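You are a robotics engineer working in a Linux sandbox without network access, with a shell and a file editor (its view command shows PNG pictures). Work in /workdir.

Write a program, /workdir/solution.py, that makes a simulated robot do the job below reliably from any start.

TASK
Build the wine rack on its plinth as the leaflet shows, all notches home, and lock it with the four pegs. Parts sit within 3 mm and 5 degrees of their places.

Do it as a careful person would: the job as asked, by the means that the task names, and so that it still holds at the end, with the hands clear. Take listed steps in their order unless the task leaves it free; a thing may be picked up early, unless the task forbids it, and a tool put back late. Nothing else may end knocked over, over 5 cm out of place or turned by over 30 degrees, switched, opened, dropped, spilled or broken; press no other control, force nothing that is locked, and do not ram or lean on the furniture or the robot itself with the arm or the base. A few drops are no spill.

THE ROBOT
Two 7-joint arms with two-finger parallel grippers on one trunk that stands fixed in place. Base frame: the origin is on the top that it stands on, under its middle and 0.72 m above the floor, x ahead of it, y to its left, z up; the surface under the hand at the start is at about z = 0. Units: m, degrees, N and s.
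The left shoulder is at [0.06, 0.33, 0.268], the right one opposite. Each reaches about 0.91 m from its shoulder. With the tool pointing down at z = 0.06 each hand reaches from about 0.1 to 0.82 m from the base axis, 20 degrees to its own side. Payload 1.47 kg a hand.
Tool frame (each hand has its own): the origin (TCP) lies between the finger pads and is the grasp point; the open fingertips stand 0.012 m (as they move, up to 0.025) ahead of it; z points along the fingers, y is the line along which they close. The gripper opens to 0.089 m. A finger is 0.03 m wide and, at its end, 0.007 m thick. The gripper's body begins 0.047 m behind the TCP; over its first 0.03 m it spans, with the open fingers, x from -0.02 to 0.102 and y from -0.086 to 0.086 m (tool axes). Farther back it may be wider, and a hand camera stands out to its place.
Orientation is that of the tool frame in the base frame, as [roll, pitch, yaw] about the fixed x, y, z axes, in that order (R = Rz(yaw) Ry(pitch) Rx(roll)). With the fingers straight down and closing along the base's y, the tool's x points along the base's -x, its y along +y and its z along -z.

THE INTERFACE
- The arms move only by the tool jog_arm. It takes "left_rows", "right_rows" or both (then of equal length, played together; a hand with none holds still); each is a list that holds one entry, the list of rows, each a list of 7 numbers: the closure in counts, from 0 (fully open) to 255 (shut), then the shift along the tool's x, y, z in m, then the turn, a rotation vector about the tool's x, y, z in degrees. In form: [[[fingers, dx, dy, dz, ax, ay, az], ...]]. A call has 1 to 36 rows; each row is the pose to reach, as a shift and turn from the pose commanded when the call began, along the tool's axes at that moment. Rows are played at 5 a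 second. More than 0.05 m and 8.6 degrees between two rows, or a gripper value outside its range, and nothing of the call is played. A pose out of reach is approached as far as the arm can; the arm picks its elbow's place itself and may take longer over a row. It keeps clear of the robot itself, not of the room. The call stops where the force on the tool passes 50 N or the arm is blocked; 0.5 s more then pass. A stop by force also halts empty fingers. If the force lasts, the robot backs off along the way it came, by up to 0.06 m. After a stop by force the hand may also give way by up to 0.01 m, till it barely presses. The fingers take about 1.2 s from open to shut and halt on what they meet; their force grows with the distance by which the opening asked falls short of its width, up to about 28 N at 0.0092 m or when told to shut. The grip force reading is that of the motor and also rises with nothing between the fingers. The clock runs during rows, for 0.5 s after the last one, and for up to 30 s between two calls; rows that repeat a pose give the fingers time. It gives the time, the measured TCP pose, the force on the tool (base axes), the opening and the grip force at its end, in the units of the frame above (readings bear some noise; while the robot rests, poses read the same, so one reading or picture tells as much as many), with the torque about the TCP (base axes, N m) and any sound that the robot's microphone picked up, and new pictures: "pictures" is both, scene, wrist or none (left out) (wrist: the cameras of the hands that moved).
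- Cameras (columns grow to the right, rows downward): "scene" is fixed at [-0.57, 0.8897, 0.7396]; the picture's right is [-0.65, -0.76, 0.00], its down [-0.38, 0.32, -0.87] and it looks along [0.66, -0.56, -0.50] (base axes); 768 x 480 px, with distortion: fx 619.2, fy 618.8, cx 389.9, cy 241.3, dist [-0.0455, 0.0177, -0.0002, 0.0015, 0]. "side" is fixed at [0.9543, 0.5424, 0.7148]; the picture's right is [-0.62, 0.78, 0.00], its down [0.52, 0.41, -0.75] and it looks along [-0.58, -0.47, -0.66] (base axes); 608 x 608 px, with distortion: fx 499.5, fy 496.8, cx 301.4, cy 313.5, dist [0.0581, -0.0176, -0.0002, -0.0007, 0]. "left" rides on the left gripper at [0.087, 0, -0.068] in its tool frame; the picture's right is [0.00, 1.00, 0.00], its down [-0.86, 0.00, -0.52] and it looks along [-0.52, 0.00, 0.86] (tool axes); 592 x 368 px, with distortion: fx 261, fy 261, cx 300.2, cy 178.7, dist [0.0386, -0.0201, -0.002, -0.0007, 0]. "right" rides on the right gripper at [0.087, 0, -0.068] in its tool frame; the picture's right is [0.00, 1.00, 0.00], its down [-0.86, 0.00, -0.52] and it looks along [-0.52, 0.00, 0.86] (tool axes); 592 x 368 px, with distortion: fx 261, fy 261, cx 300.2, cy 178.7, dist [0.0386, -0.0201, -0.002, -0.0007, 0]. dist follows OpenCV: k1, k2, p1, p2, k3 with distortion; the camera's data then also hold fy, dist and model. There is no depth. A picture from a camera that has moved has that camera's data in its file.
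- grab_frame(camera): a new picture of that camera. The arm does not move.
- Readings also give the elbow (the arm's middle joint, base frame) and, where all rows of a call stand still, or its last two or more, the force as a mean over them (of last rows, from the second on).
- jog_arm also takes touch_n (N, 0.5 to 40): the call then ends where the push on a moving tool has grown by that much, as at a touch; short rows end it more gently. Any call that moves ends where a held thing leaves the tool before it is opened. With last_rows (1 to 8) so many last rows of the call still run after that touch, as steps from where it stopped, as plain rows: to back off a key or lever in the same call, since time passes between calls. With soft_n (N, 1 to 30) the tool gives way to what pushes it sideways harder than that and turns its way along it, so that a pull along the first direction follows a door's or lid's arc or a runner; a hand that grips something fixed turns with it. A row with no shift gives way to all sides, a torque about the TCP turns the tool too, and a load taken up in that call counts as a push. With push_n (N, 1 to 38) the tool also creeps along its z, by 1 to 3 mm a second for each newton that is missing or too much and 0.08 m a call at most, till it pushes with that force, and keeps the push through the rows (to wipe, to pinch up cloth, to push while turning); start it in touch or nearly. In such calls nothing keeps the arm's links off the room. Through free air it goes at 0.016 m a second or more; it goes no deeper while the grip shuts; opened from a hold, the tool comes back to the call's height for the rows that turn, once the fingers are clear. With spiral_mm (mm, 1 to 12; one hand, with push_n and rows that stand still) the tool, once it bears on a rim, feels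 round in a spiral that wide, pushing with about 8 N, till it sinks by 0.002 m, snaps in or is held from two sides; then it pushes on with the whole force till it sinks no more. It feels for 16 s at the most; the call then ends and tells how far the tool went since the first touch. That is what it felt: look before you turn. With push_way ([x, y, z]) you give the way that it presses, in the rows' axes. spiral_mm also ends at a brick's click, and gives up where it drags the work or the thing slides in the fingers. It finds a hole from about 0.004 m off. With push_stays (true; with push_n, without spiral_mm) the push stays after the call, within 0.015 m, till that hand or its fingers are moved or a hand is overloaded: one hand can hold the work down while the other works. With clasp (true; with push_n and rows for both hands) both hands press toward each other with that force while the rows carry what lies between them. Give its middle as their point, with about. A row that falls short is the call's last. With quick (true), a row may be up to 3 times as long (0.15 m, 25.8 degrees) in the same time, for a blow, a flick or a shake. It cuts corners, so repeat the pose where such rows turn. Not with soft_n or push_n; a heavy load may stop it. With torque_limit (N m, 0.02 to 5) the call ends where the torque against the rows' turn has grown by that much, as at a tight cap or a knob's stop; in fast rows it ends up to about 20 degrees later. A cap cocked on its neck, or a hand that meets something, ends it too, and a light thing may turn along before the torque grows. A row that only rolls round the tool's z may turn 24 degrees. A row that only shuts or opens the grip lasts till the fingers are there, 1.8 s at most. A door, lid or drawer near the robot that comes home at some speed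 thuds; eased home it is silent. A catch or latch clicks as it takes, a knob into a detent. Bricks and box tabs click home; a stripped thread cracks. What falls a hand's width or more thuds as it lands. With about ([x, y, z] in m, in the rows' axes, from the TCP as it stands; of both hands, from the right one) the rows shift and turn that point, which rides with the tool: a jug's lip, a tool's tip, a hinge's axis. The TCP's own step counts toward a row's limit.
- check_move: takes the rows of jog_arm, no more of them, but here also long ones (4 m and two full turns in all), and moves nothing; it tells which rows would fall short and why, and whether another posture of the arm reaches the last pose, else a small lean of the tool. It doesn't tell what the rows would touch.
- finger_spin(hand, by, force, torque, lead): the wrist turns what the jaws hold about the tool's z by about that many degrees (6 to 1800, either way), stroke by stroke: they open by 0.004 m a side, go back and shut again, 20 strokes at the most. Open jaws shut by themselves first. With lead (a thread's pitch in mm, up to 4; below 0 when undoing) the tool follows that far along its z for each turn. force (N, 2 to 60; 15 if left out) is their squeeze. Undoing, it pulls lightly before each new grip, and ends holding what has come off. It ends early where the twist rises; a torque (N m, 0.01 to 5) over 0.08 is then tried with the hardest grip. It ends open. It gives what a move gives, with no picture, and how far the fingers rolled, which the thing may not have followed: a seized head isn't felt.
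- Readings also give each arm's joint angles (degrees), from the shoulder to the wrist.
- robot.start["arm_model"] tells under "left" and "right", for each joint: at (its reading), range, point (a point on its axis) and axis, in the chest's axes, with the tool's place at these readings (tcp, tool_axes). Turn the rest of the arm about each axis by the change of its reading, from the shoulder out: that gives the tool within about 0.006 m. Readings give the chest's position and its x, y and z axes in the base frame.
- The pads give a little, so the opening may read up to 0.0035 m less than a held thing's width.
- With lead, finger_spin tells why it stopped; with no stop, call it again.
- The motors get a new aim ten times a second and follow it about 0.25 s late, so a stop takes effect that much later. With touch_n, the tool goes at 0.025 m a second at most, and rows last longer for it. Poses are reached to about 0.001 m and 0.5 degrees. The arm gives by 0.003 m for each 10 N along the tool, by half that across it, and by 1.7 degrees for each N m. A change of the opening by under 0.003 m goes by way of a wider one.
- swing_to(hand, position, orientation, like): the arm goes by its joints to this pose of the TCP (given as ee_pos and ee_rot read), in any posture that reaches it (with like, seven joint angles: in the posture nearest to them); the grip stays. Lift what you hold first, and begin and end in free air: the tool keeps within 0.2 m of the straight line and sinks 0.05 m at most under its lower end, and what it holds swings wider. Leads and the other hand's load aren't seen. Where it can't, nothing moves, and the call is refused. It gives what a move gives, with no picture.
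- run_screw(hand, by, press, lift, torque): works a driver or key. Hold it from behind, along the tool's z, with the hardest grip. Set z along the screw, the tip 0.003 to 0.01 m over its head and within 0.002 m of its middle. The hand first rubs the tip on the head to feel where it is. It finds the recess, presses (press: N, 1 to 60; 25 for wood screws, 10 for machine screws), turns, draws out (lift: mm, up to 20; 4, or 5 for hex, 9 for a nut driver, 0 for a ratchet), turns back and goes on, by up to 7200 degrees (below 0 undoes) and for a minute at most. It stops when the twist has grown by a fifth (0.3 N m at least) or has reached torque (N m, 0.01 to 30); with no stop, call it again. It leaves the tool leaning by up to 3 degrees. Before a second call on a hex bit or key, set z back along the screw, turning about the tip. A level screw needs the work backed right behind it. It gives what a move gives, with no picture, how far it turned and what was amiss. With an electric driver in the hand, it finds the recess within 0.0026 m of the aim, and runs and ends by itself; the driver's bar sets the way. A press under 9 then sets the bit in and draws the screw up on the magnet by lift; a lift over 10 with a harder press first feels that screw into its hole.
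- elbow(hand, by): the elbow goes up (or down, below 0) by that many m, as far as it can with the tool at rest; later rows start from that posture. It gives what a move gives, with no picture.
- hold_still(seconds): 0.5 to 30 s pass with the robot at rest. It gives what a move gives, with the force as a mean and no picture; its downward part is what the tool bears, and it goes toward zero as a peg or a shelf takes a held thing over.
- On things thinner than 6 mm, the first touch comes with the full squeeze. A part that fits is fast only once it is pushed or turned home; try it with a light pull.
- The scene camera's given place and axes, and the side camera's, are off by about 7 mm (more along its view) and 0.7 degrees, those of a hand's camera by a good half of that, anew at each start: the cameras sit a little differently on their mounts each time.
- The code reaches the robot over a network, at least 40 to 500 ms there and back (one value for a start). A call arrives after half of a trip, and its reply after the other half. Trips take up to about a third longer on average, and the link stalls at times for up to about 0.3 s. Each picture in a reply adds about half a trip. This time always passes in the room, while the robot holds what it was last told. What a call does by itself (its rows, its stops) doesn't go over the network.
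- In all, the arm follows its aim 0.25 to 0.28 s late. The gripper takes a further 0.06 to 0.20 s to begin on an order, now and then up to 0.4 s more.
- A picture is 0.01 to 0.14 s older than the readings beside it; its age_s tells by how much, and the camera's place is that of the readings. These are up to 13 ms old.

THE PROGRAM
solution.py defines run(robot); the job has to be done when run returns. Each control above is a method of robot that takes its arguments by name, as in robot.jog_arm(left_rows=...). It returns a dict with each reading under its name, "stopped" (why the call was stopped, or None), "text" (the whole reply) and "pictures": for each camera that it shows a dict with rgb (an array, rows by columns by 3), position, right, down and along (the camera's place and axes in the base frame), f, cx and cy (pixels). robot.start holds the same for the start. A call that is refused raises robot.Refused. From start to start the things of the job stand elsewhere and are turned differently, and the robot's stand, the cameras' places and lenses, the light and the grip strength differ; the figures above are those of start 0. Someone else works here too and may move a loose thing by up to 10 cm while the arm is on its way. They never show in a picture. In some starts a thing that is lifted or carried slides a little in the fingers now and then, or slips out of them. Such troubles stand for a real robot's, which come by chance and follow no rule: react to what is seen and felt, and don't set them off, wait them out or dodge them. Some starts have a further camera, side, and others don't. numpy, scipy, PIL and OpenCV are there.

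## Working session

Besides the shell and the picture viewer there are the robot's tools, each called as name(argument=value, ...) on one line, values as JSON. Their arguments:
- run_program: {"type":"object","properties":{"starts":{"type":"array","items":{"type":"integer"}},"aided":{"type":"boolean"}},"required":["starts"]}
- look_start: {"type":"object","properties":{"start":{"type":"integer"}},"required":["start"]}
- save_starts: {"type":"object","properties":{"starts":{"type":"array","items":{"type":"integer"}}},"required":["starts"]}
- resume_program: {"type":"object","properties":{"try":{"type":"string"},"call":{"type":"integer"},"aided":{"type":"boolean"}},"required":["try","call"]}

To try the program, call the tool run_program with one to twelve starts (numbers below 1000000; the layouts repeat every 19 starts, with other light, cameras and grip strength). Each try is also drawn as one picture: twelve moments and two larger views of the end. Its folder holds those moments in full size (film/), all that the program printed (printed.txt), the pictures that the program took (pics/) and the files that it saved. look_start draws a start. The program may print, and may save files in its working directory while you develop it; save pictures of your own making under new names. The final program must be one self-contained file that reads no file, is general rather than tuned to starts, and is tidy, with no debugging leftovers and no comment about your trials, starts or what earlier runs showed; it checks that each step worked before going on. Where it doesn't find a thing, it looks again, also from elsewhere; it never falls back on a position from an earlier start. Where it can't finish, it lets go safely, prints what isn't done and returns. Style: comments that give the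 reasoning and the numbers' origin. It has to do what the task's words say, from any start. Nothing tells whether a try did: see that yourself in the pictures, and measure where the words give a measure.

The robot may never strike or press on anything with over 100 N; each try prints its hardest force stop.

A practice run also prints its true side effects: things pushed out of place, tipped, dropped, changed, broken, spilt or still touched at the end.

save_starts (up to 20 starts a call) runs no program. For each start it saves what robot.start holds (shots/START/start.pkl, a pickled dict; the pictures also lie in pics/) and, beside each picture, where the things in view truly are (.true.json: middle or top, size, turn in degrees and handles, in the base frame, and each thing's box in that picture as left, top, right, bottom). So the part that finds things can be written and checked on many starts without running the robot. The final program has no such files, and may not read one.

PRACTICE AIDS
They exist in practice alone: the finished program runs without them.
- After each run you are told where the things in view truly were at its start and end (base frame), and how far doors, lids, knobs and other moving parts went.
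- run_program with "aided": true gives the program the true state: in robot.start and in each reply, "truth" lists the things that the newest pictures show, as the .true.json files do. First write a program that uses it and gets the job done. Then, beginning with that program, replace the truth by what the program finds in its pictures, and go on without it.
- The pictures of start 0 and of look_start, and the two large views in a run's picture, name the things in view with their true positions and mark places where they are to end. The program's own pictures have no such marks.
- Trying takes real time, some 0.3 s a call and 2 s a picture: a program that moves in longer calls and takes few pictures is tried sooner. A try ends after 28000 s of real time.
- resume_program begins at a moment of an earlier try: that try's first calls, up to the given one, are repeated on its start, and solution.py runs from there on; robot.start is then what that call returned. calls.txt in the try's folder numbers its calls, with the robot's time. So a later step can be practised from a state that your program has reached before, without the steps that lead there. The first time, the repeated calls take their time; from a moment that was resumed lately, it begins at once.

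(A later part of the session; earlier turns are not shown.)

```bash
cd /workdir && cat src/10_math.py src/20_kin.py src/30_shapes.py
```

```text
import collections
import contextlib
import functools
import itertools
import math

import cv2
import numpy as np
from scipy.linalg import block_diag
from scipy.spatial import KDTree
from scipy.spatial.transform import Rotation

X, Y, Z = np.eye(3)
HANDS = ("left", "right")


# ---------------------------------------------------------------- poses
# A pose is a 4 x 4 matrix; lengths are in metres, angles in degrees unless a name says otherwise.

def pose(position=(0, 0, 0), rotation=np.eye(3)):
    t = np.eye(4)
    t[:3, :3], t[:3, 3] = rotation, position
    return t


def shift(x=0.0, y=0.0, z=0.0):
    return pose((x, y, z))


def turn(axis, degrees):
    return pose(rotation=cv2.Rodrigues(np.asarray(axis, float) * math.radians(degrees))[0])


def twist(v):
    """The pose for a small motion: v holds a shift and a rotation vector in radians."""
    return pose(v[:3], cv2.Rodrigues(np.array(v[3:], float))[0])


def untwist(t):
    return np.r_[t[:3, 3], Rotation.from_matrix(t[:3, :3]).as_rotvec()]


def inverse(t):
    return pose(-t[:3, :3].T @ t[:3, 3], t[:3, :3].T)


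def apply(t, points):
    return np.asarray(points, float) @ t[:3, :3].T + t[:3, 3]


def apply_all(poses, points):
    poses = np.asarray(poses)
    return points @ poses[:, :3, :3].transpose(0, 2, 1) + poses[:, None, :3, 3]


def unit(v):
    return v / np.maximum(np.linalg.norm(v, axis=-1, keepdims=True), 1e-12)


def sind(degrees):
    return math.sin(math.radians(degrees))


def cosd(degrees):
    return math.cos(math.radians(degrees))


def flat(x, y, z, yaw):
    return shift(x, y, z) @ turn(Z, yaw)


def yaw_of(t):
    return math.degrees(math.atan2(t[1, 0], t[0, 0]))


def wrap(degrees, period=360.0):
    return (degrees + period / 2) % period - period / 2


def apart(a, b):
    """Distance and angle between two poses."""
    v = untwist(inverse(a) @ b)
    return np.linalg.norm(v[:3]), math.degrees(np.linalg.norm(v[3:]))


def blend(a, b, share):
    return a @ twist(untwist(inverse(a) @ b) * share)


def other(hand):
    return HANDS[1 - HANDS.index(hand)]


DOWN = pose(rotation=np.diag([1.0, -1.0, -1.0]))  # fingers straight down, hand camera toward +x


# ---------------------------------------------------------------- kinematics

def spin(axis, radians):
    """Rotation matrices about one axis for an array of angles."""
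    k = np.cross(np.eye(3), axis)
    a = np.asarray(radians)[..., None, None]
    return np.eye(3) + np.sin(a) * k + (1 - np.cos(a)) * (k @ k)


class Arm:
    """One arm's geometry, taken from arm_model and turned back to all joints at zero (stretched upward).

    The robot's own solver lets the elbow drift on long turns, so postures are chosen here, always with
    the elbow in the upright plane through the shoulder (third joint at zero)."""

    def __init__(self, model, chest):
        self.limits = np.array(model["range"], float)
        t, axes, points = chest, [], []
        for at, point, axis in zip(model["at"], model["point"], model["axis"]):
            axes.append(np.round(t[:3, :3] @ axis))  # at zero each axis lies along one of the base's
            points.append(apply(t, point))
            t = t @ shift(*point) @ turn(unit(np.array(axis)), -at) @ inverse(shift(*point))
        self.axes, self.points = np.array(axes), np.array(points)
        self.tool = pose(apply(t, model["tcp"]), np.round(t[:3, :3] @ np.array(model["tool_axes"]).T))
        self.shoulder = self.points[1]
        self.upper, self.fore = self.points[3] - self.points[1], self.points[5] - self.points[3]
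        self.offset, _, self.length = self.tool[:3, 3] - self.points[5]

    def links(self, q):
        """For postures (n, 7): how each link has moved from its place at zero, (n, 7, 4, 4)."""
        q = np.radians(np.atleast_2d(q))
        out, t = np.zeros((len(q), 7, 4, 4)), np.eye(4)
        for j in range(7):
            step = np.tile(np.eye(4), (len(q), 1, 1))
            step[:, :3, :3] = spin(self.axes[j], q[:, j])
            step[:, :3, 3] = self.points[j] - step[:, :3, :3] @ self.points[j]
            out[:, j] = t = t @ step
        return out

    def forward(self, q):
        return self.links(q)[:, 6] @ self.tool

    def _reach(self, wrist):
        """First, second and fourth joint (radians) for wrist centres, and the cosine of the elbow's bend."""
        d = wrist - self.shoulder
        a, b = np.linalg.norm(self.upper), np.linalg.norm(self.fore)
        lean_a, lean_b = math.atan2(self.upper[0], self.upper[2]), math.atan2(self.fore[0], self.fore[2])
        cosine = ((d ** 2).sum(-1) - a * a - b * b) / (2 * a * b)
        bend = np.arccos(np.clip(cosine, -1, 1))
        lift = np.arctan2(np.hypot(d[..., 0], d[..., 1]), d[..., 2])
        lift = lift - np.arctan2(b * np.sin(bend), a + b * np.cos(bend))
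        return np.arctan2(d[..., 1], d[..., 0]), lift - lean_a, bend + lean_a - lean_b, cosine

    def postures(self, tool):
        """All postures for a tool pose that keep clear of joint ends and singular places.

        The wrist centre lies on a circle round the tool's axis; it is right where the forearm lies in
        the plane of that axis and the centre, which a scan round the circle finds."""
        r, z = tool[:3, :3], tool[:3, 2]

        def trial(angle):
            out = np.cos(angle)[:, None] * r[:, 0] + np.sin(angle)[:, None] * r[:, 1]
            q1, q2, q4, cosine = self._reach(tool[:3, 3] - self.length * z - self.offset * out)
            forearm = np.c_[np.sin(q2 + q4) * np.cos(q1), np.sin(q2 + q4) * np.sin(q1), np.cos(q2 + q4)]
            across = np.cos(angle)[:, None] * r[:, 1] - np.sin(angle)[:, None] * r[:, 0]
            return (forearm * across).sum(1), q1, q2, q4, cosine, forearm, out, across

        angle = np.linspace(-np.pi, np.pi, 121) + 1e-4
        miss = trial(angle)[0]
        i = np.flatnonzero(miss[:-1] * miss[1:] < 0)
        angle = angle[i] + (angle[1] - angle[0]) * miss[i] / (miss[i] - miss[i + 1])
        miss, q1, q2, q4, cosine, forearm, out, across = trial(angle)
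        level = np.c_[-np.sin(q1), np.cos(q1), 0 * q1]
        q5 = np.arctan2((np.cross(level, across) * forearm).sum(1), (level * across).sum(1))
        q6 = np.arctan2(-(forearm * out).sum(1), forearm @ z)
        q7 = math.atan2(self.tool[1, 0], self.tool[0, 0]) + angle
        q = np.degrees(np.c_[q1, q2, 0 * q1, q4, q5, q6, -q7]) * self.axes.sum(1)
        q[:, 6] = wrap(q[:, 6])
        good = (cosine < 0.965) & (cosine > -1) & (abs(miss) < 0.01)  # the elbow is bent by 15 degrees or more
        # Where the wrist passes through straight, swing_to may end with the elbow anywhere; so it bends one way only.
        good &= (q[:, 5] > 15) & (q[:, 5] < 150) & (abs(q[:, 4]) < 130)
        good &= ((q > self.limits[:, 0] + 6) & (q < self.limits[:, 1] - 6)).all(1)
        return q[good]

    def posture(self, tool, near=None):
        """The posture nearest to another, else the one with the least rolled forearm; None out of reach."""
        found = self.postures(tool)
        if not len(found):
            return None
        return found[np.argmin(abs(found[:, 4]) if near is None else abs(found - near).sum(1))]


# ---------------------------------------------------------------- the things
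# All sizes were measured in rectified close-ups from the hand cameras. A wooden part has x along it, y across
# its thickness and z up, with the origin in the middle of its lower side.

THICK = 0.014
NOTCH_WIDTH, NOTCH_DEPTH = 0.0146, 0.0105
RAIL_SPAN, SIDE_SPAN = 0.148, 0.065  # from the middle to the notches, on a rail and on the short parts
PLINTH_TOP, GROOVE_FLOOR = 0.021, 0.013
HOLDER_FLOOR = 0.006
PEG_SHAFT, PEG_HEAD, PEG_RADIUS = 0.040, 0.014, 0.009
LEAFLET_UP = np.array([0, 0.5, 0.866])
BENCH_HALF = np.array([0.65, 0.39])


def line_marks(a, b, face, other_face, step):
    """Marks along a straight edge: rows of point, direction and the normals of the two faces that meet there."""
    a, b = np.array(a, float), np.array(b, float)
    count = max(2, round(np.linalg.norm(b - a) / step))
    return [np.r_[a + (b - a) * (i + 0.7) / (count + 0.4), unit(b - a), face, other_face] for i in range(count)]


def prism_marks(outline, y0, y1, step):
    """Marks on the edges of an outline in x and z (counter-clockwise) that is drawn out from y0 to y1."""
    corners = np.array([(x, 0.0, z) for x, z in outline])
    normals = np.cross(Y, unit(np.roll(corners, -1, 0) - corners))
    marks = []
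    for a, b, normal, before in zip(corners, np.roll(corners, -1, 0), normals, np.roll(normals, 1, 0)):
        marks += line_marks(a + y0 * Y, b + y0 * Y, normal, -Y, step)
        marks += line_marks(a + y1 * Y, b + y1 * Y, normal, Y, step)
        if normal @ before < 0.9:  # a real corner, not a facet of a curve
            marks += line_marks(a + y0 * Y, a + y1 * Y, normal, before, min(step, (y1 - y0) / 3))
    return marks


def box_marks(box, step):
    x0, x1, y0, y1, z0, z1 = box
    return prism_marks([(x0, z0), (x1, z0), (x1, z1), (x0, z1)], y0, y1, step)


def hole_marks(x, y, z, radius=0.004):
    outward = [np.array([math.cos(a), math.sin(a), 0]) for a in np.arange(8) * np.pi / 4]
    return [np.r_[np.array([x, y, z]) + radius * d, np.cross(Z, d), Z, -d] for d in outward]


class Shape:
    """A kind of thing: its colour, marks on its edges for the cameras, and boxes that fill it."""

    def __init__(self, name, colour, marks, boxes):
        self.name, self.colour, self.marks = name, colour, np.array(marks)
        self.boxes = np.array(boxes, float).reshape(-1, 3, 2)
        self.low, self.high = self.boxes[..., 0].min(0), self.boxes[..., 1].max(0)
        self.middle, self.bounds = (self.low + self.high) / 2, np.c_[self.low, self.high]

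    def marks_from(self, eye):
        return self.marks[(((eye - self.marks[:, :3])[:, None] * self.marks[:, 6:].reshape(-1, 2, 3)).sum(2) > 0).any(1)]

    def distance(self, points):
        """Distance of points in the shape's own frame from it, below zero inside."""
        over = np.maximum(self.boxes[..., 0] - points[..., None, :], points[..., None, :] - self.boxes[..., 1])
        return (np.linalg.norm(np.maximum(over, 0), axis=-1) + np.minimum(over.max(-1), 0)).min(-1)

    def telling(self):
        """The part with only those marks that tell its top from its bottom."""
        flipped = self.marks[:, :6] * (1, 1, -1, 1, 1, -1) + self.high[2] * np.eye(6)[2]
        near = np.linalg.norm(self.marks[:, None, :3] - flipped[:, :3], axis=-1) < 0.005
        alike = abs(self.marks[:, 3:6] @ flipped[:, 3:].T) > 0.9
        return Shape(self.name, self.colour, self.marks[~(near & alike).any(1)], self.boxes)

    def balls(self):
        """Balls (x, y, z, radius) that stand for the part while it is carried."""
        xs = np.linspace(self.low[0] + 0.006, self.high[0] - 0.006, round(self.high[0] / 0.009))
        zs = np.linspace(0.006, self.high[2] - 0.006, round(self.high[2] / 0.02) + 1)
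        points = np.array([(x, 0, z) for x in xs for z in zs])
        points = points[self.distance(points) < 0]
        return np.c_[points, np.full(len(points), THICK / 2)]


class Peg(Shape):
    """Round about z, with the origin under the head and the tip toward -z."""

    OUTLINE = np.array([(0, -0.0395), (0.0024, -0.0395), (0.0036, -0.030), (0.0036, 0), (PEG_RADIUS, 0),
                        (PEG_RADIUS, 0.0115), (0.0065, PEG_HEAD), (0, PEG_HEAD)])  # radius and height

    def __init__(self):
        head = [(-x, x, -y, y, 0, z) for x, y, z in ((0.0084, 0.0032, 0.0115), (0.0032, 0.0084, 0.0115),
                                                     (0.0063, 0.0063, 0.0115), (0.0046, 0.0046, PEG_HEAD))]
        super().__init__("peg", "yellow", [], [(-0.0025, 0.0025, -0.0025, 0.0025, -PEG_SHAFT, 0)] + head)

    def marks_from(self, eye):
        """A round thing's outline moves with the eye: two lines along shaft and head, and stretches of the rims."""
        toward = unit(eye * (1, 1, 0))
        side, marks = np.cross(Z, toward), []
        if np.linalg.norm(eye[:2]) > 0.3 * abs(eye[2]):  # seen end on, the lines shrink to nothing
            for ((r0, z0), (r1, z1)), s in itertools.product(self.OUTLINE[[[1, 2], [2, 3], [4, 5]]], (side, -side)):
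                marks += line_marks(r0 * s + z0 * Z, r1 * s + z1 * Z, toward, unit(s - 0.5 * toward), 0.003)
        normals = unit(np.diff(self.OUTLINE, axis=0)[:, ::-1] * (1, -1))
        for i in (1, 4, 5, 6):
            for angle in np.linspace(0, 2 * np.pi, 8 if i == 1 else 18, endpoint=False):
                section = np.array([toward * math.cos(angle) + side * math.sin(angle), Z])
                point, faces = self.OUTLINE[i] @ section, normals[i - 1:i + 1] @ section
                if np.prod(faces @ (eye - point)) < 0:  # one face shows and the other does not
                    marks.append(np.r_[point, np.cross(Z, section[0]), faces.ravel()])
        return np.reshape(marks, (-1, 12))

    def balls(self):
        return np.array([(0, 0, 0.007, 0.009)] + [(0, 0, z, 0.0037) for z in np.linspace(-0.036, -0.004, 6)])


def wooden_part(name, colour, half, height, span, below, above, bevel=False, scallops=(), holes=False):
    """A board of the kit, from its half length and height and what is cut into it."""
    a, b = span - NOTCH_WIDTH / 2, span + NOTCH_WIDTH / 2
    lower = [(a, 0), (a, NOTCH_DEPTH), (b, NOTCH_DEPTH), (b, 0)] if below else []
    upper = [(b, height), (b, height - NOTCH_DEPTH), (a, height - NOTCH_DEPTH), (a, height)] if above else []
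    end = [(half, 0), (half, height - 0.010), (half - 0.0118, height)] if bevel else [(half, 0), (half, height)]
    right = lower + end + upper
    radius, rim = 0.0408, 0.0353  # a scallop is 70.6 mm wide and 20.3 mm deep
    arcs = [(c + x, height - 0.0203 + radius - math.sqrt(radius ** 2 - x * x))
            for c in scallops for x in np.linspace(rim, -rim, 7)]
    marks = prism_marks(right + arcs + [(-x, z) for x, z in right[::-1]], -THICK / 2, THICK / 2, 0.008)
    web = (NOTCH_DEPTH * below, height - NOTCH_DEPTH * above)
    pieces = [(-a, a, 0, height - 0.020 * bool(scallops))]
    for s in (-1, 1):
        pieces += [(*sorted((s * a, s * b)), *web), (*sorted((s * b, s * half)), 0, height - 0.005 * bevel)]
        if scallops:
            pieces += [(*sorted((s * x0, s * x1)), 0, z) for x0, x1, z in
                       ((0.0353, 0.0538, height), (0.025, 0.064, 0.032), (0.1244, a, height), (0.114, a, 0.032))]
        if holes:
            marks += hole_marks(s * span, 0, web[1])
    return Shape(name, colour, marks, [(x0, x1, -THICK / 2, THICK / 2, z0, z1) for x0, x1, z0, z1 in pieces])


def plinth_shape():
    """x runs along the rails. The grooves are 15 x 181 mm."""
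    marks = box_marks((-0.178, 0.178, -0.104, 0.104, 0, PLINTH_TOP), 0.012)
    boxes = [(-0.178, 0.178, -0.104, 0.104, 0, GROOVE_FLOOR), (-0.1404, 0.1404, -0.104, 0.104, 0, PLINTH_TOP)]
    for s in (-1, 1):
        boxes += [(*sorted((s * 0.1556, s * 0.178)), -0.104, 0.104, 0, PLINTH_TOP),
                  (-0.178, 0.178, *sorted((s * 0.0906, s * 0.104)), 0, PLINTH_TOP)]
        for t in (-1, 1):
            x, y = s * RAIL_SPAN, t * 0.0906
            marks += line_marks((x - 0.0076, y, PLINTH_TOP), (x + 0.0076, y, PLINTH_TOP), Z, -t * Y, 0.005)
    return Shape("plinth", "yellow", marks, boxes)


def leaflet_shape():
    """A 423 x 305 mm board that leans back (toward +y) at 60 degrees from its lower edge, on a foot."""
    up = LEAFLET_UP
    face, half, top = np.cross(X, up), 0.2115 * X, 0.305 * up
    marks = line_marks(-half, half, face, -up, 0.02) + line_marks(top - half, top + half, face, up, 0.02)
    marks += line_marks(half, top + half, face, X, 0.02) + line_marks(-half, top - half, face, -X, 0.02)
    boxes = [(-0.212, 0.212, z * 0.577, 0.192 - 0.13 * z, z, z + 0.0102) for z in np.arange(26) * 0.0102]
    return Shape("leaflet", "white", marks, boxes)


def bench_shape():
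    """The table (1.30 x 0.78 m) with the wall and its moulding at its +x end and the 0.15 m partition on its +y side.

    Behind the partition there is another table, whose things are lower than it."""
    marks = line_marks((-0.65, -0.391, 0), (0.65, -0.391, 0), Z, -Y, 0.04)
    marks += line_marks((-0.65, 0.391, 0), (0.65, 0.391, 0), Z, Y, 0.04)
    marks += line_marks((-0.65, -0.391, 0), (-0.65, 0.391, 0), Z, -X, 0.04)
    marks += line_marks((0.65, -0.391, 0), (0.65, 0.391, 0), Z, X, 0.04)
    return Shape("bench", "table", marks, [(-0.65, 0.65, -0.391, 0.391, -0.2, 0), (-0.65, 0.66, 0.391, 0.41, 0, 0.15),
                                           (0.70, 1.0, -2, 2, -0.2, 2), (0.675, 1.0, -2, 2, 0.22, 0.34),
                                           (-0.65, 0.66, 0.41, 1.0, -0.2, 0.0)])


def holder_shape(name, slots, pitch, lug_at, lug_top):
    """A plate with two rows of lugs (16 mm wide, at y = +-lug_at) between which parts stand."""
    half, side = (slots - 1) * pitch / 2 + 0.016, lug_at + 0.008
    boxes = [(-half, half, -side, side, 0, HOLDER_FLOOR)]
    walls = [-half] + [(i - (slots - 1) / 2) * pitch + s * 0.0082 for i in range(slots) for s in (-1, 1)] + [half]
    boxes += [(x0, x1, y - 0.008, y + 0.008, HOLDER_FLOOR, lug_top)
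              for x0, x1 in zip(walls[::2], walls[1::2]) for y in (-lug_at, lug_at)]
    marks = box_marks(boxes[0], 0.015) + [m for b in boxes[1:] for m in box_marks(b, 0.02) if m[2] > lug_top - 1e-6]
    return Shape(name, "grey", marks, boxes)


RUNNER = wooden_part("runner", "red", 0.090, 0.030, SIDE_SPAN, False, True)
PANEL = wooden_part("side panel", "red", 0.090, 0.106, SIDE_SPAN, True, True)
BAR = wooden_part("top bar", "brown", 0.090, 0.034, SIDE_SPAN, True, False, bevel=True, holes=True)
RAIL = wooden_part("rail", "yellow", 0.172, 0.044, RAIL_SPAN, True, True, scallops=(0.0891, 0, -0.0891), holes=True)
PEG, PLINTH, LEAFLET, BENCH = Peg(), plinth_shape(), leaflet_shape(), bench_shape()
BLOCK = Shape("peg block", "grey", box_marks((-0.1, 0.1, -0.014, 0.014, 0, 0.032), 0.012),
              [(-0.1, 0.1, -0.014, 0.014, 0, 0.032)])
HOLDERS = (holder_shape("rail holder", 6, 0.042, 0.092, 0.017), holder_shape("bar holder", 4, 0.042, 0.042, 0.014),
           holder_shape("panel holder", 4, 0.052, 0.042, 0.028))
LAYERS = (RUNNER, RAIL, PANEL, RAIL, PANEL, RAIL, BAR)  # steps 2 to 8 of the leaflet, two parts each
PARTS = (RUNNER, RAIL, PANEL, BAR, PEG)

# `slot` is a part's pose in the plinth's frame. It first meets its seat `entry` above that and is let go at `release`.
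Place = collections.namedtuple("Place", "number layer shape slot entry release")


def rack_places():
    """All places in the leaflet's order. Each joint takes up the depth of two notches."""
    places, z = [], GROOVE_FLOOR
    for layer, shape in enumerate(LAYERS):
        slots = [flat(0, s * SIDE_SPAN, z, 0) if shape is RAIL else flat(s * RAIL_SPAN, 0, z, 90) for s in (-1, 1)]
        places += [(layer, shape, slot, 2 * NOTCH_DEPTH if layer else PLINTH_TOP - z, 0.0) for slot in slots]
        z += shape.high[2] - 2 * NOTCH_DEPTH
    # A peg is let go 16 mm short of home, when it is through the bar and the pads are still clear of that.
    places += [(len(LAYERS), PEG, slot @ shift(s * SIDE_SPAN, 0, BAR.high[2]), PEG_SHAFT, 0.016) for slot in slots for s in (-1, 1)]
    return [Place(number, *place) for number, place in enumerate(places)]


PLACES = rack_places()


class Body:
    """One thing in the room. Once it is built in, it has the plinth as its base and moves with that."""

    def __init__(self, shape, where, base=None):
        self.shape, self.base, self.pose = shape, base, where

    @property
    def pose(self):
        return self.on_base if self.base is None else self.base.pose @ self.on_base

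    @pose.setter
    def pose(self, where):
        self.on_base = where if self.base is None else inverse(self.base.pose) @ where

    @property
    def middle(self):
        return apply(self.pose, self.shape.middle)

    def distance(self, points):
        return self.shape.distance(apply(inverse(self.pose), points))

    def __str__(self):
        return "%s at (%.3f, %.3f, %.3f)" % (self.shape.name, *self.middle)
```

```bash
cd /workdir && cat src/40_motion.py
```

```text
# ---------------------------------------------------------------- the robot's own shape, as balls (x, y, z, radius)

OPEN = 0.0888
# The camera mast between the arms: foot, bracket and the pole that leans backward.
MAST = np.array([(0, 0, z, r) for z, r in ((0.008, 0.052), (0.034, 0.051), (0.06, 0.04))]
                + [(x, y, 0.09, 0.016) for x in np.arange(-0.009, 0.06, 0.016) for y in (-0.017, 0, 0.017)]
                + [(x, 0, 0.095, 0.04) for x in (-0.1, -0.07, -0.04)]
                + [(-0.26 * (z - 0.12), 0, z, 0.03) for z in np.arange(0.12, 0.8, 0.035)])


def tip_ahead(gap):
    """How far the fingertips stand ahead of the TCP: each swings on a 55 mm link, upright at an 18 mm gap."""
    return math.sqrt(0.055 ** 2 - (gap / 2 - 0.009) ** 2) - 0.0299


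def counts_for(gap):
    return float(np.clip(255 * (1 - gap / 0.089), 0, 255))


def finger_boxes(gap):
    """Pads (7 mm thick), their backs (13 mm) and the knuckles, in the tool's frame."""
    tip, g = tip_ahead(gap), gap / 2
    sizes = ((0.016, g, g + 0.007, tip - 0.040, tip), (0.010, g, g + 0.013, tip - 0.040, tip - 0.011),
             (0.015, g + 0.002, g + 0.018, tip - 0.070, tip - 0.037), (0.009, g + 0.01, g + 0.036, tip - 0.07, tip - 0.046))
    return np.array([[(-x, x), sorted((s * y0, s * y1)), (z0, z1)] for x, y0, y1, z0, z1 in sizes for s in (-1, 1)])


@functools.lru_cache(256)
def hand_balls(gap):
    tip, g = tip_ahead(gap), gap / 2
    balls = [(0.092, 0, -0.083, 0.024), (0.06, 0, -0.105, 0.014), (-0.045, 0, -0.09, 0.023), (-0.045, 0, -0.11, 0.023)]
    for s in (-1, 1):
        balls += [(x, s * (g + 0.0035), tip - back, 0.0035) for x in (-0.012, -0.004, 0.004, 0.012)
                  for back in (0.0035, 0.011, 0.02, 0.03)]
        balls += [(x, s * (g + 0.006), tip - back, 0.0015) for x in (-0.014, 0.014) for back in (0.0012, 0.009, 0.018)]
        balls += [(x, s * (g + 0.007), tip - back, 0.0065) for x in (-0.004, 0.004) for back in (0.016, 0.026, 0.036)]
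        balls += [(x, s * (g + 0.0115), tip - back, 0.002) for x in (-0.0085, 0.0085) for back in (0.0125, 0.021)]
        balls += [(x, s * (g + 0.010), tip - back, 0.010) for x in (-0.006, 0.006) for back in (0.047, 0.06)]
        balls += [(0, s * (g + 0.026), tip - 0.058, 0.011), (0, s * (0.042 + 0.6 * g), -0.045, 0.018)]
        balls += [(x, s * y, -0.062, 0.018) for x in (-0.013, 0.013) for y in (0.013, 0.039)]
        balls += [(0, s * 0.021, z, 0.037) for z in (-0.095, -0.135)]
    return np.array(balls)


def arm_balls(arm):
    """Balls on the links at zero, and the link of each. The joint housings bulge to one side by up to 0.13 m.

    The rows are for the right arm. The left one is its mirror image, as the way of its first axis shows."""
    shoulder, elbow, wrist = arm.points[[1, 3, 5]]
    rows = [(0, shoulder, 0, (-0.005, 0.07), 0, 0.056), (1, shoulder, 0, (0, 0.072), 0.065, 0.053),
            (1, shoulder, 0, (0, 0.072), 0.13, 0.053), (1, shoulder, 0, (0,), 0.185, 0.050),
            (2, shoulder, 0.015, (0,), 0.24, 0.050), (2, elbow, 0, (0.01, -0.04, -0.085), 0, 0.055),
            (3, elbow, -0.045, (0, -0.075), 0.045, 0.055), (3, elbow, -0.0775, (0, -0.04), 0.095, 0.052),
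            (4, wrist, 0, (0,), -0.18, 0.046), (4, wrist, 0, (-0.01,), -0.125, 0.046),
            (4, wrist, 0, (-0.045,), -0.065, 0.047), (4, wrist, 0, (0, -0.055), 0, 0.047),
            (5, wrist, -0.04, (0,), 0, 0.046), (5, wrist, -0.076, (0,), -0.01, 0.05),
            (5, wrist, -0.076, (0,), 0.04, 0.045), (5, wrist, -0.076, (0,), 0.085, 0.05)]
    side = arm.axes[0, 2]
    balls = np.array([(link, *(origin + (x, side * y, z)), r) for link, origin, x, ys, z, r in rows for y in ys])
    return balls[:, 1:], balls[:, 0].astype(int)


def column_balls(arm):
    """A shoulder and the column under it, with its flange and the plugs behind it."""
    x, y, _ = arm.shoulder
    return np.array([(x, y, z, 0.052) for z in np.arange(0.02, 0.24, 0.035)] + [(x - 0.07, y, 0.02, 0.03), (*arm.shoulder, 0.07)]
                    + [(x + 0.052 * math.cos(a), y + 0.052 * math.sin(a), 0, 0.013) for a in np.arange(0, 6.2, 0.35)])


def between_balls(centres, radii, balls):
    """Least gap of each set of balls (n, m, 3) from fixed balls."""
    square = (centres ** 2).sum(-1)[..., None] + (balls[:, :3] ** 2).sum(-1) - 2 * centres @ balls[:, :3].T
    return (np.sqrt(np.maximum(square, 0)) - radii[:, None] - balls[:, 3]).min((1, 2))


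class Trouble(Exception):
    """A step did not work; the text says what was seen or felt."""


class Blocked(Trouble):
    """An arm did not get to where it was to go; all else is as it was."""


class Mover:
    """Moves the arms through a room of known bodies without touching them."""

    ROOM = 0.022  # kept free on the way: the balls' fit, the bodies' places and the arm's lag are each good to 7 mm

    def __init__(self, robot):
        self.robot, self.last = robot, robot.start
        chest = pose(robot.start["chest position"], np.round(robot.start["chest axes"]).T)
        self.arms = {h: Arm(robot.start["arm_model"][h], chest) for h in HANDS}
        self.arm_balls = {h: arm_balls(self.arms[h]) for h in HANDS}
        columns = {h: column_balls(self.arms[h]) for h in HANDS}
        self.trunk = np.vstack([MAST, *columns.values()])
        # The robot itself stops a hand about 27 mm short of either column. Only an arm's own links may come nearer.
        self.fixed = {h: np.vstack([MAST, columns[h], columns[other(h)] + (0, 0, 0, 0.027)]) for h in HANDS}
        self.barred = np.vstack(list(self.fixed.values()))
        self.counts = {h: counts_for(self.gap(h)) for h in HANDS}
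        self.held = {h: None for h in HANDS}  # (body, its pose in the tool's frame)
        self.bodies, self.lost = [], []  # a lost thing keeps the pose where it was last known
        self.shunned = []  # (hand, posture) that were planned for and did not work out
        self.random = np.random.default_rng(0)

    # ---- readings

    def tool(self, hand):
        rotation = Rotation.from_euler("xyz", self.last[hand + "_ee_rot"], degrees=True).as_matrix()
        return pose(self.last[hand + "_ee_pos"], rotation)

    def joints(self, hand):
        return np.array(self.last[hand + "_joint angles"], float)

    def gap(self, hand):
        return float(self.last[hand + "_finger_gap"])

    def torque(self, hand):
        return np.array(self.last[hand + "_ft_torque"], float)

    def record(self, reply):
        """Keeps a call's readings, and breaks off the step if they show that a load is gone."""
        self.last = reply
        for hand, load in self.held.items():
            if load and (self.gap(hand) < 0.004 or "%s hand): the held thing left" % hand in (reply["stopped"] or "")):
                load[0].pose, self.held[hand] = self.tool(hand) @ load[1], None
                self.lose(load[0])
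                raise Trouble("the %s slipped out of the %s hand" % (load[0], hand))

    def lose(self, body):
        self.bodies.remove(body)
        self.lost.append(body)

    @contextlib.contextmanager
    def attempt(self, hand, posture):
        """Sees to it that a posture which leads to trouble is not planned for again."""
        try:
            yield
        except Trouble:
            self.shunned.append((hand, posture))
            raise

    # ---- clearance

    def balls(self, hand, postures, gap=None, load=None):
        """Centres (n, m, 3) and radii of an arm's balls, with the hand and its load; and how many are the arm's."""
        links = self.arms[hand].links(postures)
        on_arm, link = self.arm_balls[hand]
        on_tool = hand_balls(self.gap(hand) if gap is None else gap)
        if load is not None:
            carried = load[0].shape.balls
            on_tool = np.vstack([on_tool, np.c_[apply(load[1], carried[:, :3]), carried[:, 3]]])
        tools = links[:, 6] @ self.arms[hand].tool
        centres = [np.einsum("nmij,mj->nmi", links[:, link, :3, :3], on_arm[:, :3]) + links[..., :3, 3][:, link],
                   apply_all(tools, on_tool[:, :3])]
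        return np.concatenate(centres, 1), np.r_[on_arm[:, 3], on_tool[:, 3]], len(on_arm)

    def balls_now(self, hand):
        centres, radii, _ = self.balls(hand, self.joints(hand), load=self.held[hand])
        return np.c_[centres[0], radii]

    def gaps(self, centres, radii, skip=()):
        """The least gap of each set of balls (n, m, 3) from the bodies that are in neither hand; 40 mm at most."""
        least = np.full(len(centres), 0.04)
        low, high = centres.min((0, 1)), centres.max((0, 1))
        middle, span = (low + high) / 2, np.linalg.norm(high - low) / 2 + radii.max() + 0.04
        for body in self.bodies:
            if body in skip or any(h and body is h[0] for h in self.held.values()):
                continue
            where, shape = body.pose, body.shape
            local = (middle - where[:3, 3]) @ where[:3, :3]
            if np.maximum(shape.low - local, local - shape.high).max() < span:
                local = (centres - where[:3, 3]) @ where[:3, :3]
                which, ball = np.nonzero(np.maximum(shape.low - local, local - shape.high).max(-1) < radii + 0.04)
                np.minimum.at(least, which, shape.distance(local[which, ball]) - radii[ball])
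        return least

    def clearance(self, hand, postures, gap=None, load=None, skip=(), idle=False, grow=1.0):
        """For each posture the least gap to the bodies, the robot's fixed parts and, with `idle`, the other arm."""
        centres, radii, on_arm = self.balls(hand, postures, gap, load)
        link = self.arm_balls[hand][1]
        least = self.gaps(centres, radii * grow, (*skip, load and load[0]))
        if load:  # it gets 15 mm more room underneath, since it may slide down in the fingers
            carried = slice(-len(load[0].shape.balls), None)
            least = np.minimum(least, self.gaps(centres[:, carried] - 0.025 * Z, radii[carried], (*skip, load[0])) + 0.01)
        outer = np.r_[link >= 2, np.ones(len(radii) - on_arm, bool)]
        least = np.minimum(least, between_balls(centres[:, outer], radii[outer] * grow, self.fixed[hand]))
        for own in np.flatnonzero(link <= 1):  # the hand and its load against the arm's own shoulder and upper arm
            gaps = np.linalg.norm(centres[:, on_arm:] - centres[:, own, None], axis=-1) - radii[on_arm:] - radii[own]
            least = np.minimum(least, gaps.min(1))
        if idle:  # 8 mm more, since the robot refuses a way that its own check finds too near
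            least = np.minimum(least, between_balls(centres, radii, self.balls_now(other(hand))) - 0.008)
        return least

    # ---- ways by the joints

    @staticmethod
    def steps(a, b):
        """Postures from a to b, about 20 mm apart at the hand."""
        count = int(abs(b - a) @ (0.6, 0.6, 0.5, 0.5, 0.3, 0.3, 0.2) / 1.5) + 2
        return np.linspace(a, b, count)

    def route(self, hand, start, goal, load=None, idle=False):
        """Postures by which to get from one to another with straight joint moves, or None.

        The direct way is tried first, then ever wider detours."""
        gaps = functools.partial(self.clearance, hand, load=load, idle=idle)
        ends = gaps(np.array([start, goal]))
        if ends[1] < 0:
            return None
        nodes, known = [start, goal], {}
        floors = [min(self.ROOM, end - 0.002) for end in ends]  # a tight end may be left, but not made tighter

        def free(i, j):
            if (i, j) not in known:
                way = self.steps(nodes[i], nodes[j])
                along = np.minimum(np.arange(len(way)) / 5, 1)
                need = self.ROOM - np.maximum((self.ROOM - floors[i]) * (1 - along), (self.ROOM - floors[j]) * (1 - along[::-1]))
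                quarters = [k for k in (2, 0, 1, 3) if k < len(way)]
                known[i, j] = known[j, i] = all((gaps(way[k::4]) >= need[k::4]).all() for k in quarters)
            return known[i, j]

        for extra in self._detours(hand, start, goal):
            if len(extra):
                nodes += list(extra[gaps(extra) >= self.ROOM])
                floors += [self.ROOM] * (len(nodes) - len(floors))
            for _ in range(40):
                path = self._shortest(np.array(nodes), known)
                if path is None:
                    break
                if all(free(i, j) for i, j in zip(path, path[1:])):
                    return [nodes[i] for i in path]
        return None

    def _detours(self, hand, start, goal):
        """Sets of postures over the way between two others: none, then raised ones, drawn-in ones and random ones.

        In this order a load stays as low as it can, and over the bench, which matters should it fall."""
        arm, way = self.arms[hand], np.linspace(start, goal, 4)
        yield []
        for rises in ((0.06, 0.12), (0.19, 0.28, 0.37)):
            raised = [arm.posture(shift(z=rise) @ tool, q) for q, tool in zip(way, arm.forward(way)) for rise in rises]
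            yield np.array([q for q in raised if q is not None])
        bends = (-10, 90), (-25, 115), (-45, 135), (10, 60)
        for scattered in (False, True, True):
            extra = [[q[0], lean, 0, bend, q[4] * (not scattered), 180 - lean - bend, q[6]]
                     for q in np.linspace(start, goal, 3) for lean, bend in bends]
            if scattered:
                extra = np.array(extra * 2) + self.random.normal(size=(24, 7)) * (25, 12, 0, 12, 10, 20, 50)
            extra = np.clip(extra, arm.limits[:, 0] + 8, arm.limits[:, 1] - 8)
            extra[:, 5] = np.clip(extra[:, 5], 30, 135)
            yield extra

    @staticmethod
    def _shortest(nodes, known):
        """The shortest chain from node 0 to node 1 over links that are not known to be blocked."""
        cost = np.linalg.norm((nodes[:, None] - nodes) * (1, 1, 1, 1, 0.5, 0.5, 0.3), axis=-1) + 15
        for (i, j), free in known.items():
            if not free:
                cost[i, j] = np.inf
        total, before = np.r_[0, np.full(len(nodes) - 1, np.inf)], np.zeros(len(nodes), int)
        for _ in range(5):
            reach = total[:, None] + cost
            better = reach.min(0) < total
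            total[better], before[better] = reach.min(0)[better], reach.argmin(0)[better]
        if not np.isfinite(total[1]):
            return None
        path = [1]
        while path[-1]:
            path.append(before[path[-1]])
        return path[::-1]

    def retire(self, hand, balls):
        """Takes an arm to a drawn-in or raised posture that is well clear of some balls, on its own side if it can."""
        self.withdraw(hand)
        now, load = self.joints(hand), self.held[hand]
        # With the upper arm upright, the first and third joint would share an axis and the robot could trade them.
        bends = [(-40, 125), (-20, 110), (-55, 120), (12, 110), (-25, 75), (12, 70)] + [(-30, 50), (12, 45)] * (load is None)
        rests = np.array([(q1, lean, 0, bend, 0, min(180 - lean - bend, 130), np.clip(now[6], -100, 100))
                          for q1 in range(-110, 71, 20) for lean, bend in bends], float)
        rests = rests[self.clearance(hand, rests, load=load, idle=True) > 0.025]
        centres, radii, _ = self.balls(hand, rests, load=load)
        shoulder = (self.arm_balls[hand][1] < 2).sum()  # this can only turn, so it is judged apart from the rest
        room = np.minimum(between_balls(centres[:, :shoulder], radii[:shoulder], balls), 0.05)
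        room += np.minimum(between_balls(centres[:, shoulder:], radii[shoulder:], balls), 0.16)
        rests = rests[np.argsort(abs(rests - now).sum(1) / 4000 + np.maximum(rests[:, 0], 0) / 2000 - room)]
        for rest in rests[np.sort(np.unique(rests[:, 0], return_index=True)[1])][:6]:  # the best for each heading
            way = self.route(hand, now, rest, load, idle=True)
            if way is not None:
                return self.follow(hand, way)
        return None

    def clear_way(self, hand, goal, then, sight):
        """A route to a posture, with the other arm taken off it, off the postures `then` and off the balls `sight`."""
        load, idle = self.held[hand], other(hand)
        way = self.route(hand, self.joints(hand), goal, load)
        if way is None:
            return None
        postures = np.vstack([goal, *then] + [self.steps(a, b)[::2] for a, b in zip(way, way[1:])])
        centres, radii, _ = self.balls(hand, postures, load=load)
        big = radii > 0.006
        swept = np.c_[centres[:, big].reshape(-1, 3), np.tile(radii[big], len(centres))]
        swept = swept[np.unique(np.round(swept / 0.025), axis=0, return_index=True)[1]]  # one ball to a 25 mm cell
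        swept = np.vstack([swept, *sight])
        if between_balls(*self.balls(idle, self.joints(idle), load=self.held[idle])[:2], swept)[0] < 0.06:
            self.retire(idle, swept)
        room = between_balls(centres, radii, self.balls_now(idle))
        if room[:len(then) + 1].min() < 0.012:
            return None
        return way if room.min() > 0.03 else self.route(hand, self.joints(hand), goal, load, idle=True)

    def go(self, hand, goal, then=(), sight=(), yields=True):
        """Takes an arm to a posture. If the other arm `yields`, it makes way for that and the postures in `then`."""
        self.withdraw(hand)
        if yields:
            way = self.clear_way(hand, goal, then, sight)
            if way is None:  # this arm may be what hems the other in, or be in a corner itself
                self.retire(hand, self.balls_now(other(hand)))
                way = self.clear_way(hand, goal, then, sight)
        else:
            way = self.route(hand, self.joints(hand), goal, self.held[hand], idle=True)
        if way is None:
            self.shunned.append((hand, goal))
            raise Blocked("no free way for the %s arm" % hand)
        self.follow(hand, way)

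    def withdraw(self, hand):
        """A hand that is close to things first leaves them in a straight line: along the fingers, or a load upward."""
        load, tool = self.held[hand], self.tool(hand)
        best, way = self.clearance(hand, self.joints(hand), load=load)[0] + 0.002, None
        directions = [Z, unit(Z - tool[:3, 2])] if load else [-tool[:3, 2], unit(Z - tool[:3, 2]), Z]
        for distance, direction in itertools.product((0.04, 0.08), directions):
            if best > 0.014:
                break
            postures = self.line_postures(hand, [shift(*(direction * distance * s)) @ tool for s in (0.3, 0.6, 1)], self.joints(hand))
            gaps = [-1] if postures is None else self.clearance(hand, postures, load=load)
            if gaps[-1] > best and min(gaps) > min(best, 0.003) - 0.003:
                best, way = gaps[-1], direction * distance
        if way is not None:
            self.slide(hand, way, pace=0.015)

    def follow(self, hand, way):
        for a, b in zip(way, way[1:]):
            self._swing(hand, a, b)

    def _swing(self, hand, a, b):
        """One straight joint move, in hops. From afar the robot's solver may miss the posture that is asked for and
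        take another, the more so the straighter the wrist is. A hop of a few degrees that it refuses is jogged."""
        if abs(a - b).max() < 0.3:
            return
        way = np.linspace(a, b, 9)
        tools = self.arms[hand].forward(way)
        arc, turned = tools[:, :3, 3], sum(apart(s, t)[1] for s, t in zip(tools, tools[1:]))
        bulge = np.linalg.norm(arc - np.linspace(arc[0], arc[-1], 9), axis=1).max()
        short = max(turned, abs(a - b).max()) < np.clip(1.6 * min(a[5], b[5]), 30, 95)
        if short and bulge < 0.12 and arc[:, 2].min() > arc[[0, -1], 2].min() - 0.03:  # well inside swing_to's bounds
            angles = Rotation.from_matrix(tools[-1, :3, :3]).as_euler("xyz", degrees=True)
            try:
                self.record(self.robot.swing_to(hand=hand, position=arc[-1].tolist(), orientation=angles.tolist(), like=b.tolist()))
                self.note("   hop", hand, a.round(), b.round(), (self.joints(hand) - b).round())
            except self.robot.Refused:
                self.note("  refused", a, b)
                short = abs(a - b).max() < 12
                if short:
                    self.line(hand, tools[-1])
            if short:
                if self.last["stopped"] or abs(self.joints(hand) - b).max() > 35:
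                    self.shunned.append((hand, b))
                    raise Blocked("the %s arm did not get to its posture: %s" % (hand, self.last["stopped"]))
                return
        self._swing(hand, a, way[4])
        self._swing(hand, way[4], b)

    # ---- straight moves of the tool

    def line_postures(self, hand, tools, near=None):
        """Postures that follow tool poses without a jump, or None."""
        out = []
        for tool in tools:
            q = self.arms[hand].posture(tool, out[-1] if out else near)
            if q is None or (out and abs(q - out[-1]).max() > 45):
                return None
            out.append(q)
        return np.array(out)

    def jog(self, hand, changes, **options):
        """Plays changes of the tool's pose (twists from where the call begins). Returns why it ended early, or None."""
        rows = [[self.counts[hand], *v[:3].tolist(), *np.degrees(v[3:]).tolist()] for v in changes]
        self.record(self.robot.jog_arm(**{hand + "_rows": [rows]}, **options))
        return self.last["stopped"] or ("out of reach" if "out of reach" in self.last["text"] else None)

    def step(self, hand, change=np.eye(4), gap=None, pace=0.03, rest=0, **options):
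        """Moves the tool straight by a change of pose in its own axes, `pace` metres to a row."""
        if gap is not None:
            self.counts[hand] = counts_for(gap)
        v = untwist(change)
        count = min(36 - rest, max(1, math.ceil(max(np.linalg.norm(v[:3]) / pace, np.linalg.norm(v[3:]) / math.radians(6)))))
        return self.jog(hand, [v * min(i, count) / count for i in range(1, count + rest + 1)], **options)

    def line(self, hand, target, **options):
        """The same, to a pose. Counting from the measured pose takes out the arm's own lasting error."""
        return self.step(hand, inverse(self.tool(hand)) @ target, **options)

    def slide(self, hand, way, **options):
        """The same, by a shift in the base's axes."""
        return self.line(hand, shift(*way) @ self.tool(hand), **options)

    def creep(self, hand, target, away, distances, **options):
        """Nears a pose in stages, from the direction `away`.

        Each move ends about 0.5 mm off at random, on top of a lasting error. So each stage corrects by ever less
        of what the one before has shown, which comes to the mean of them all."""
        planned = None
        for number, distance in enumerate(distances, 1):
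            start = self.tool(hand) if planned is None else blend(planned, self.tool(hand), 1 / number)
            planned = shift(*(away * distance)) @ target
            stopped = self.step(hand, inverse(start) @ planned, **options)
            if stopped:
                return stopped
        return None
```

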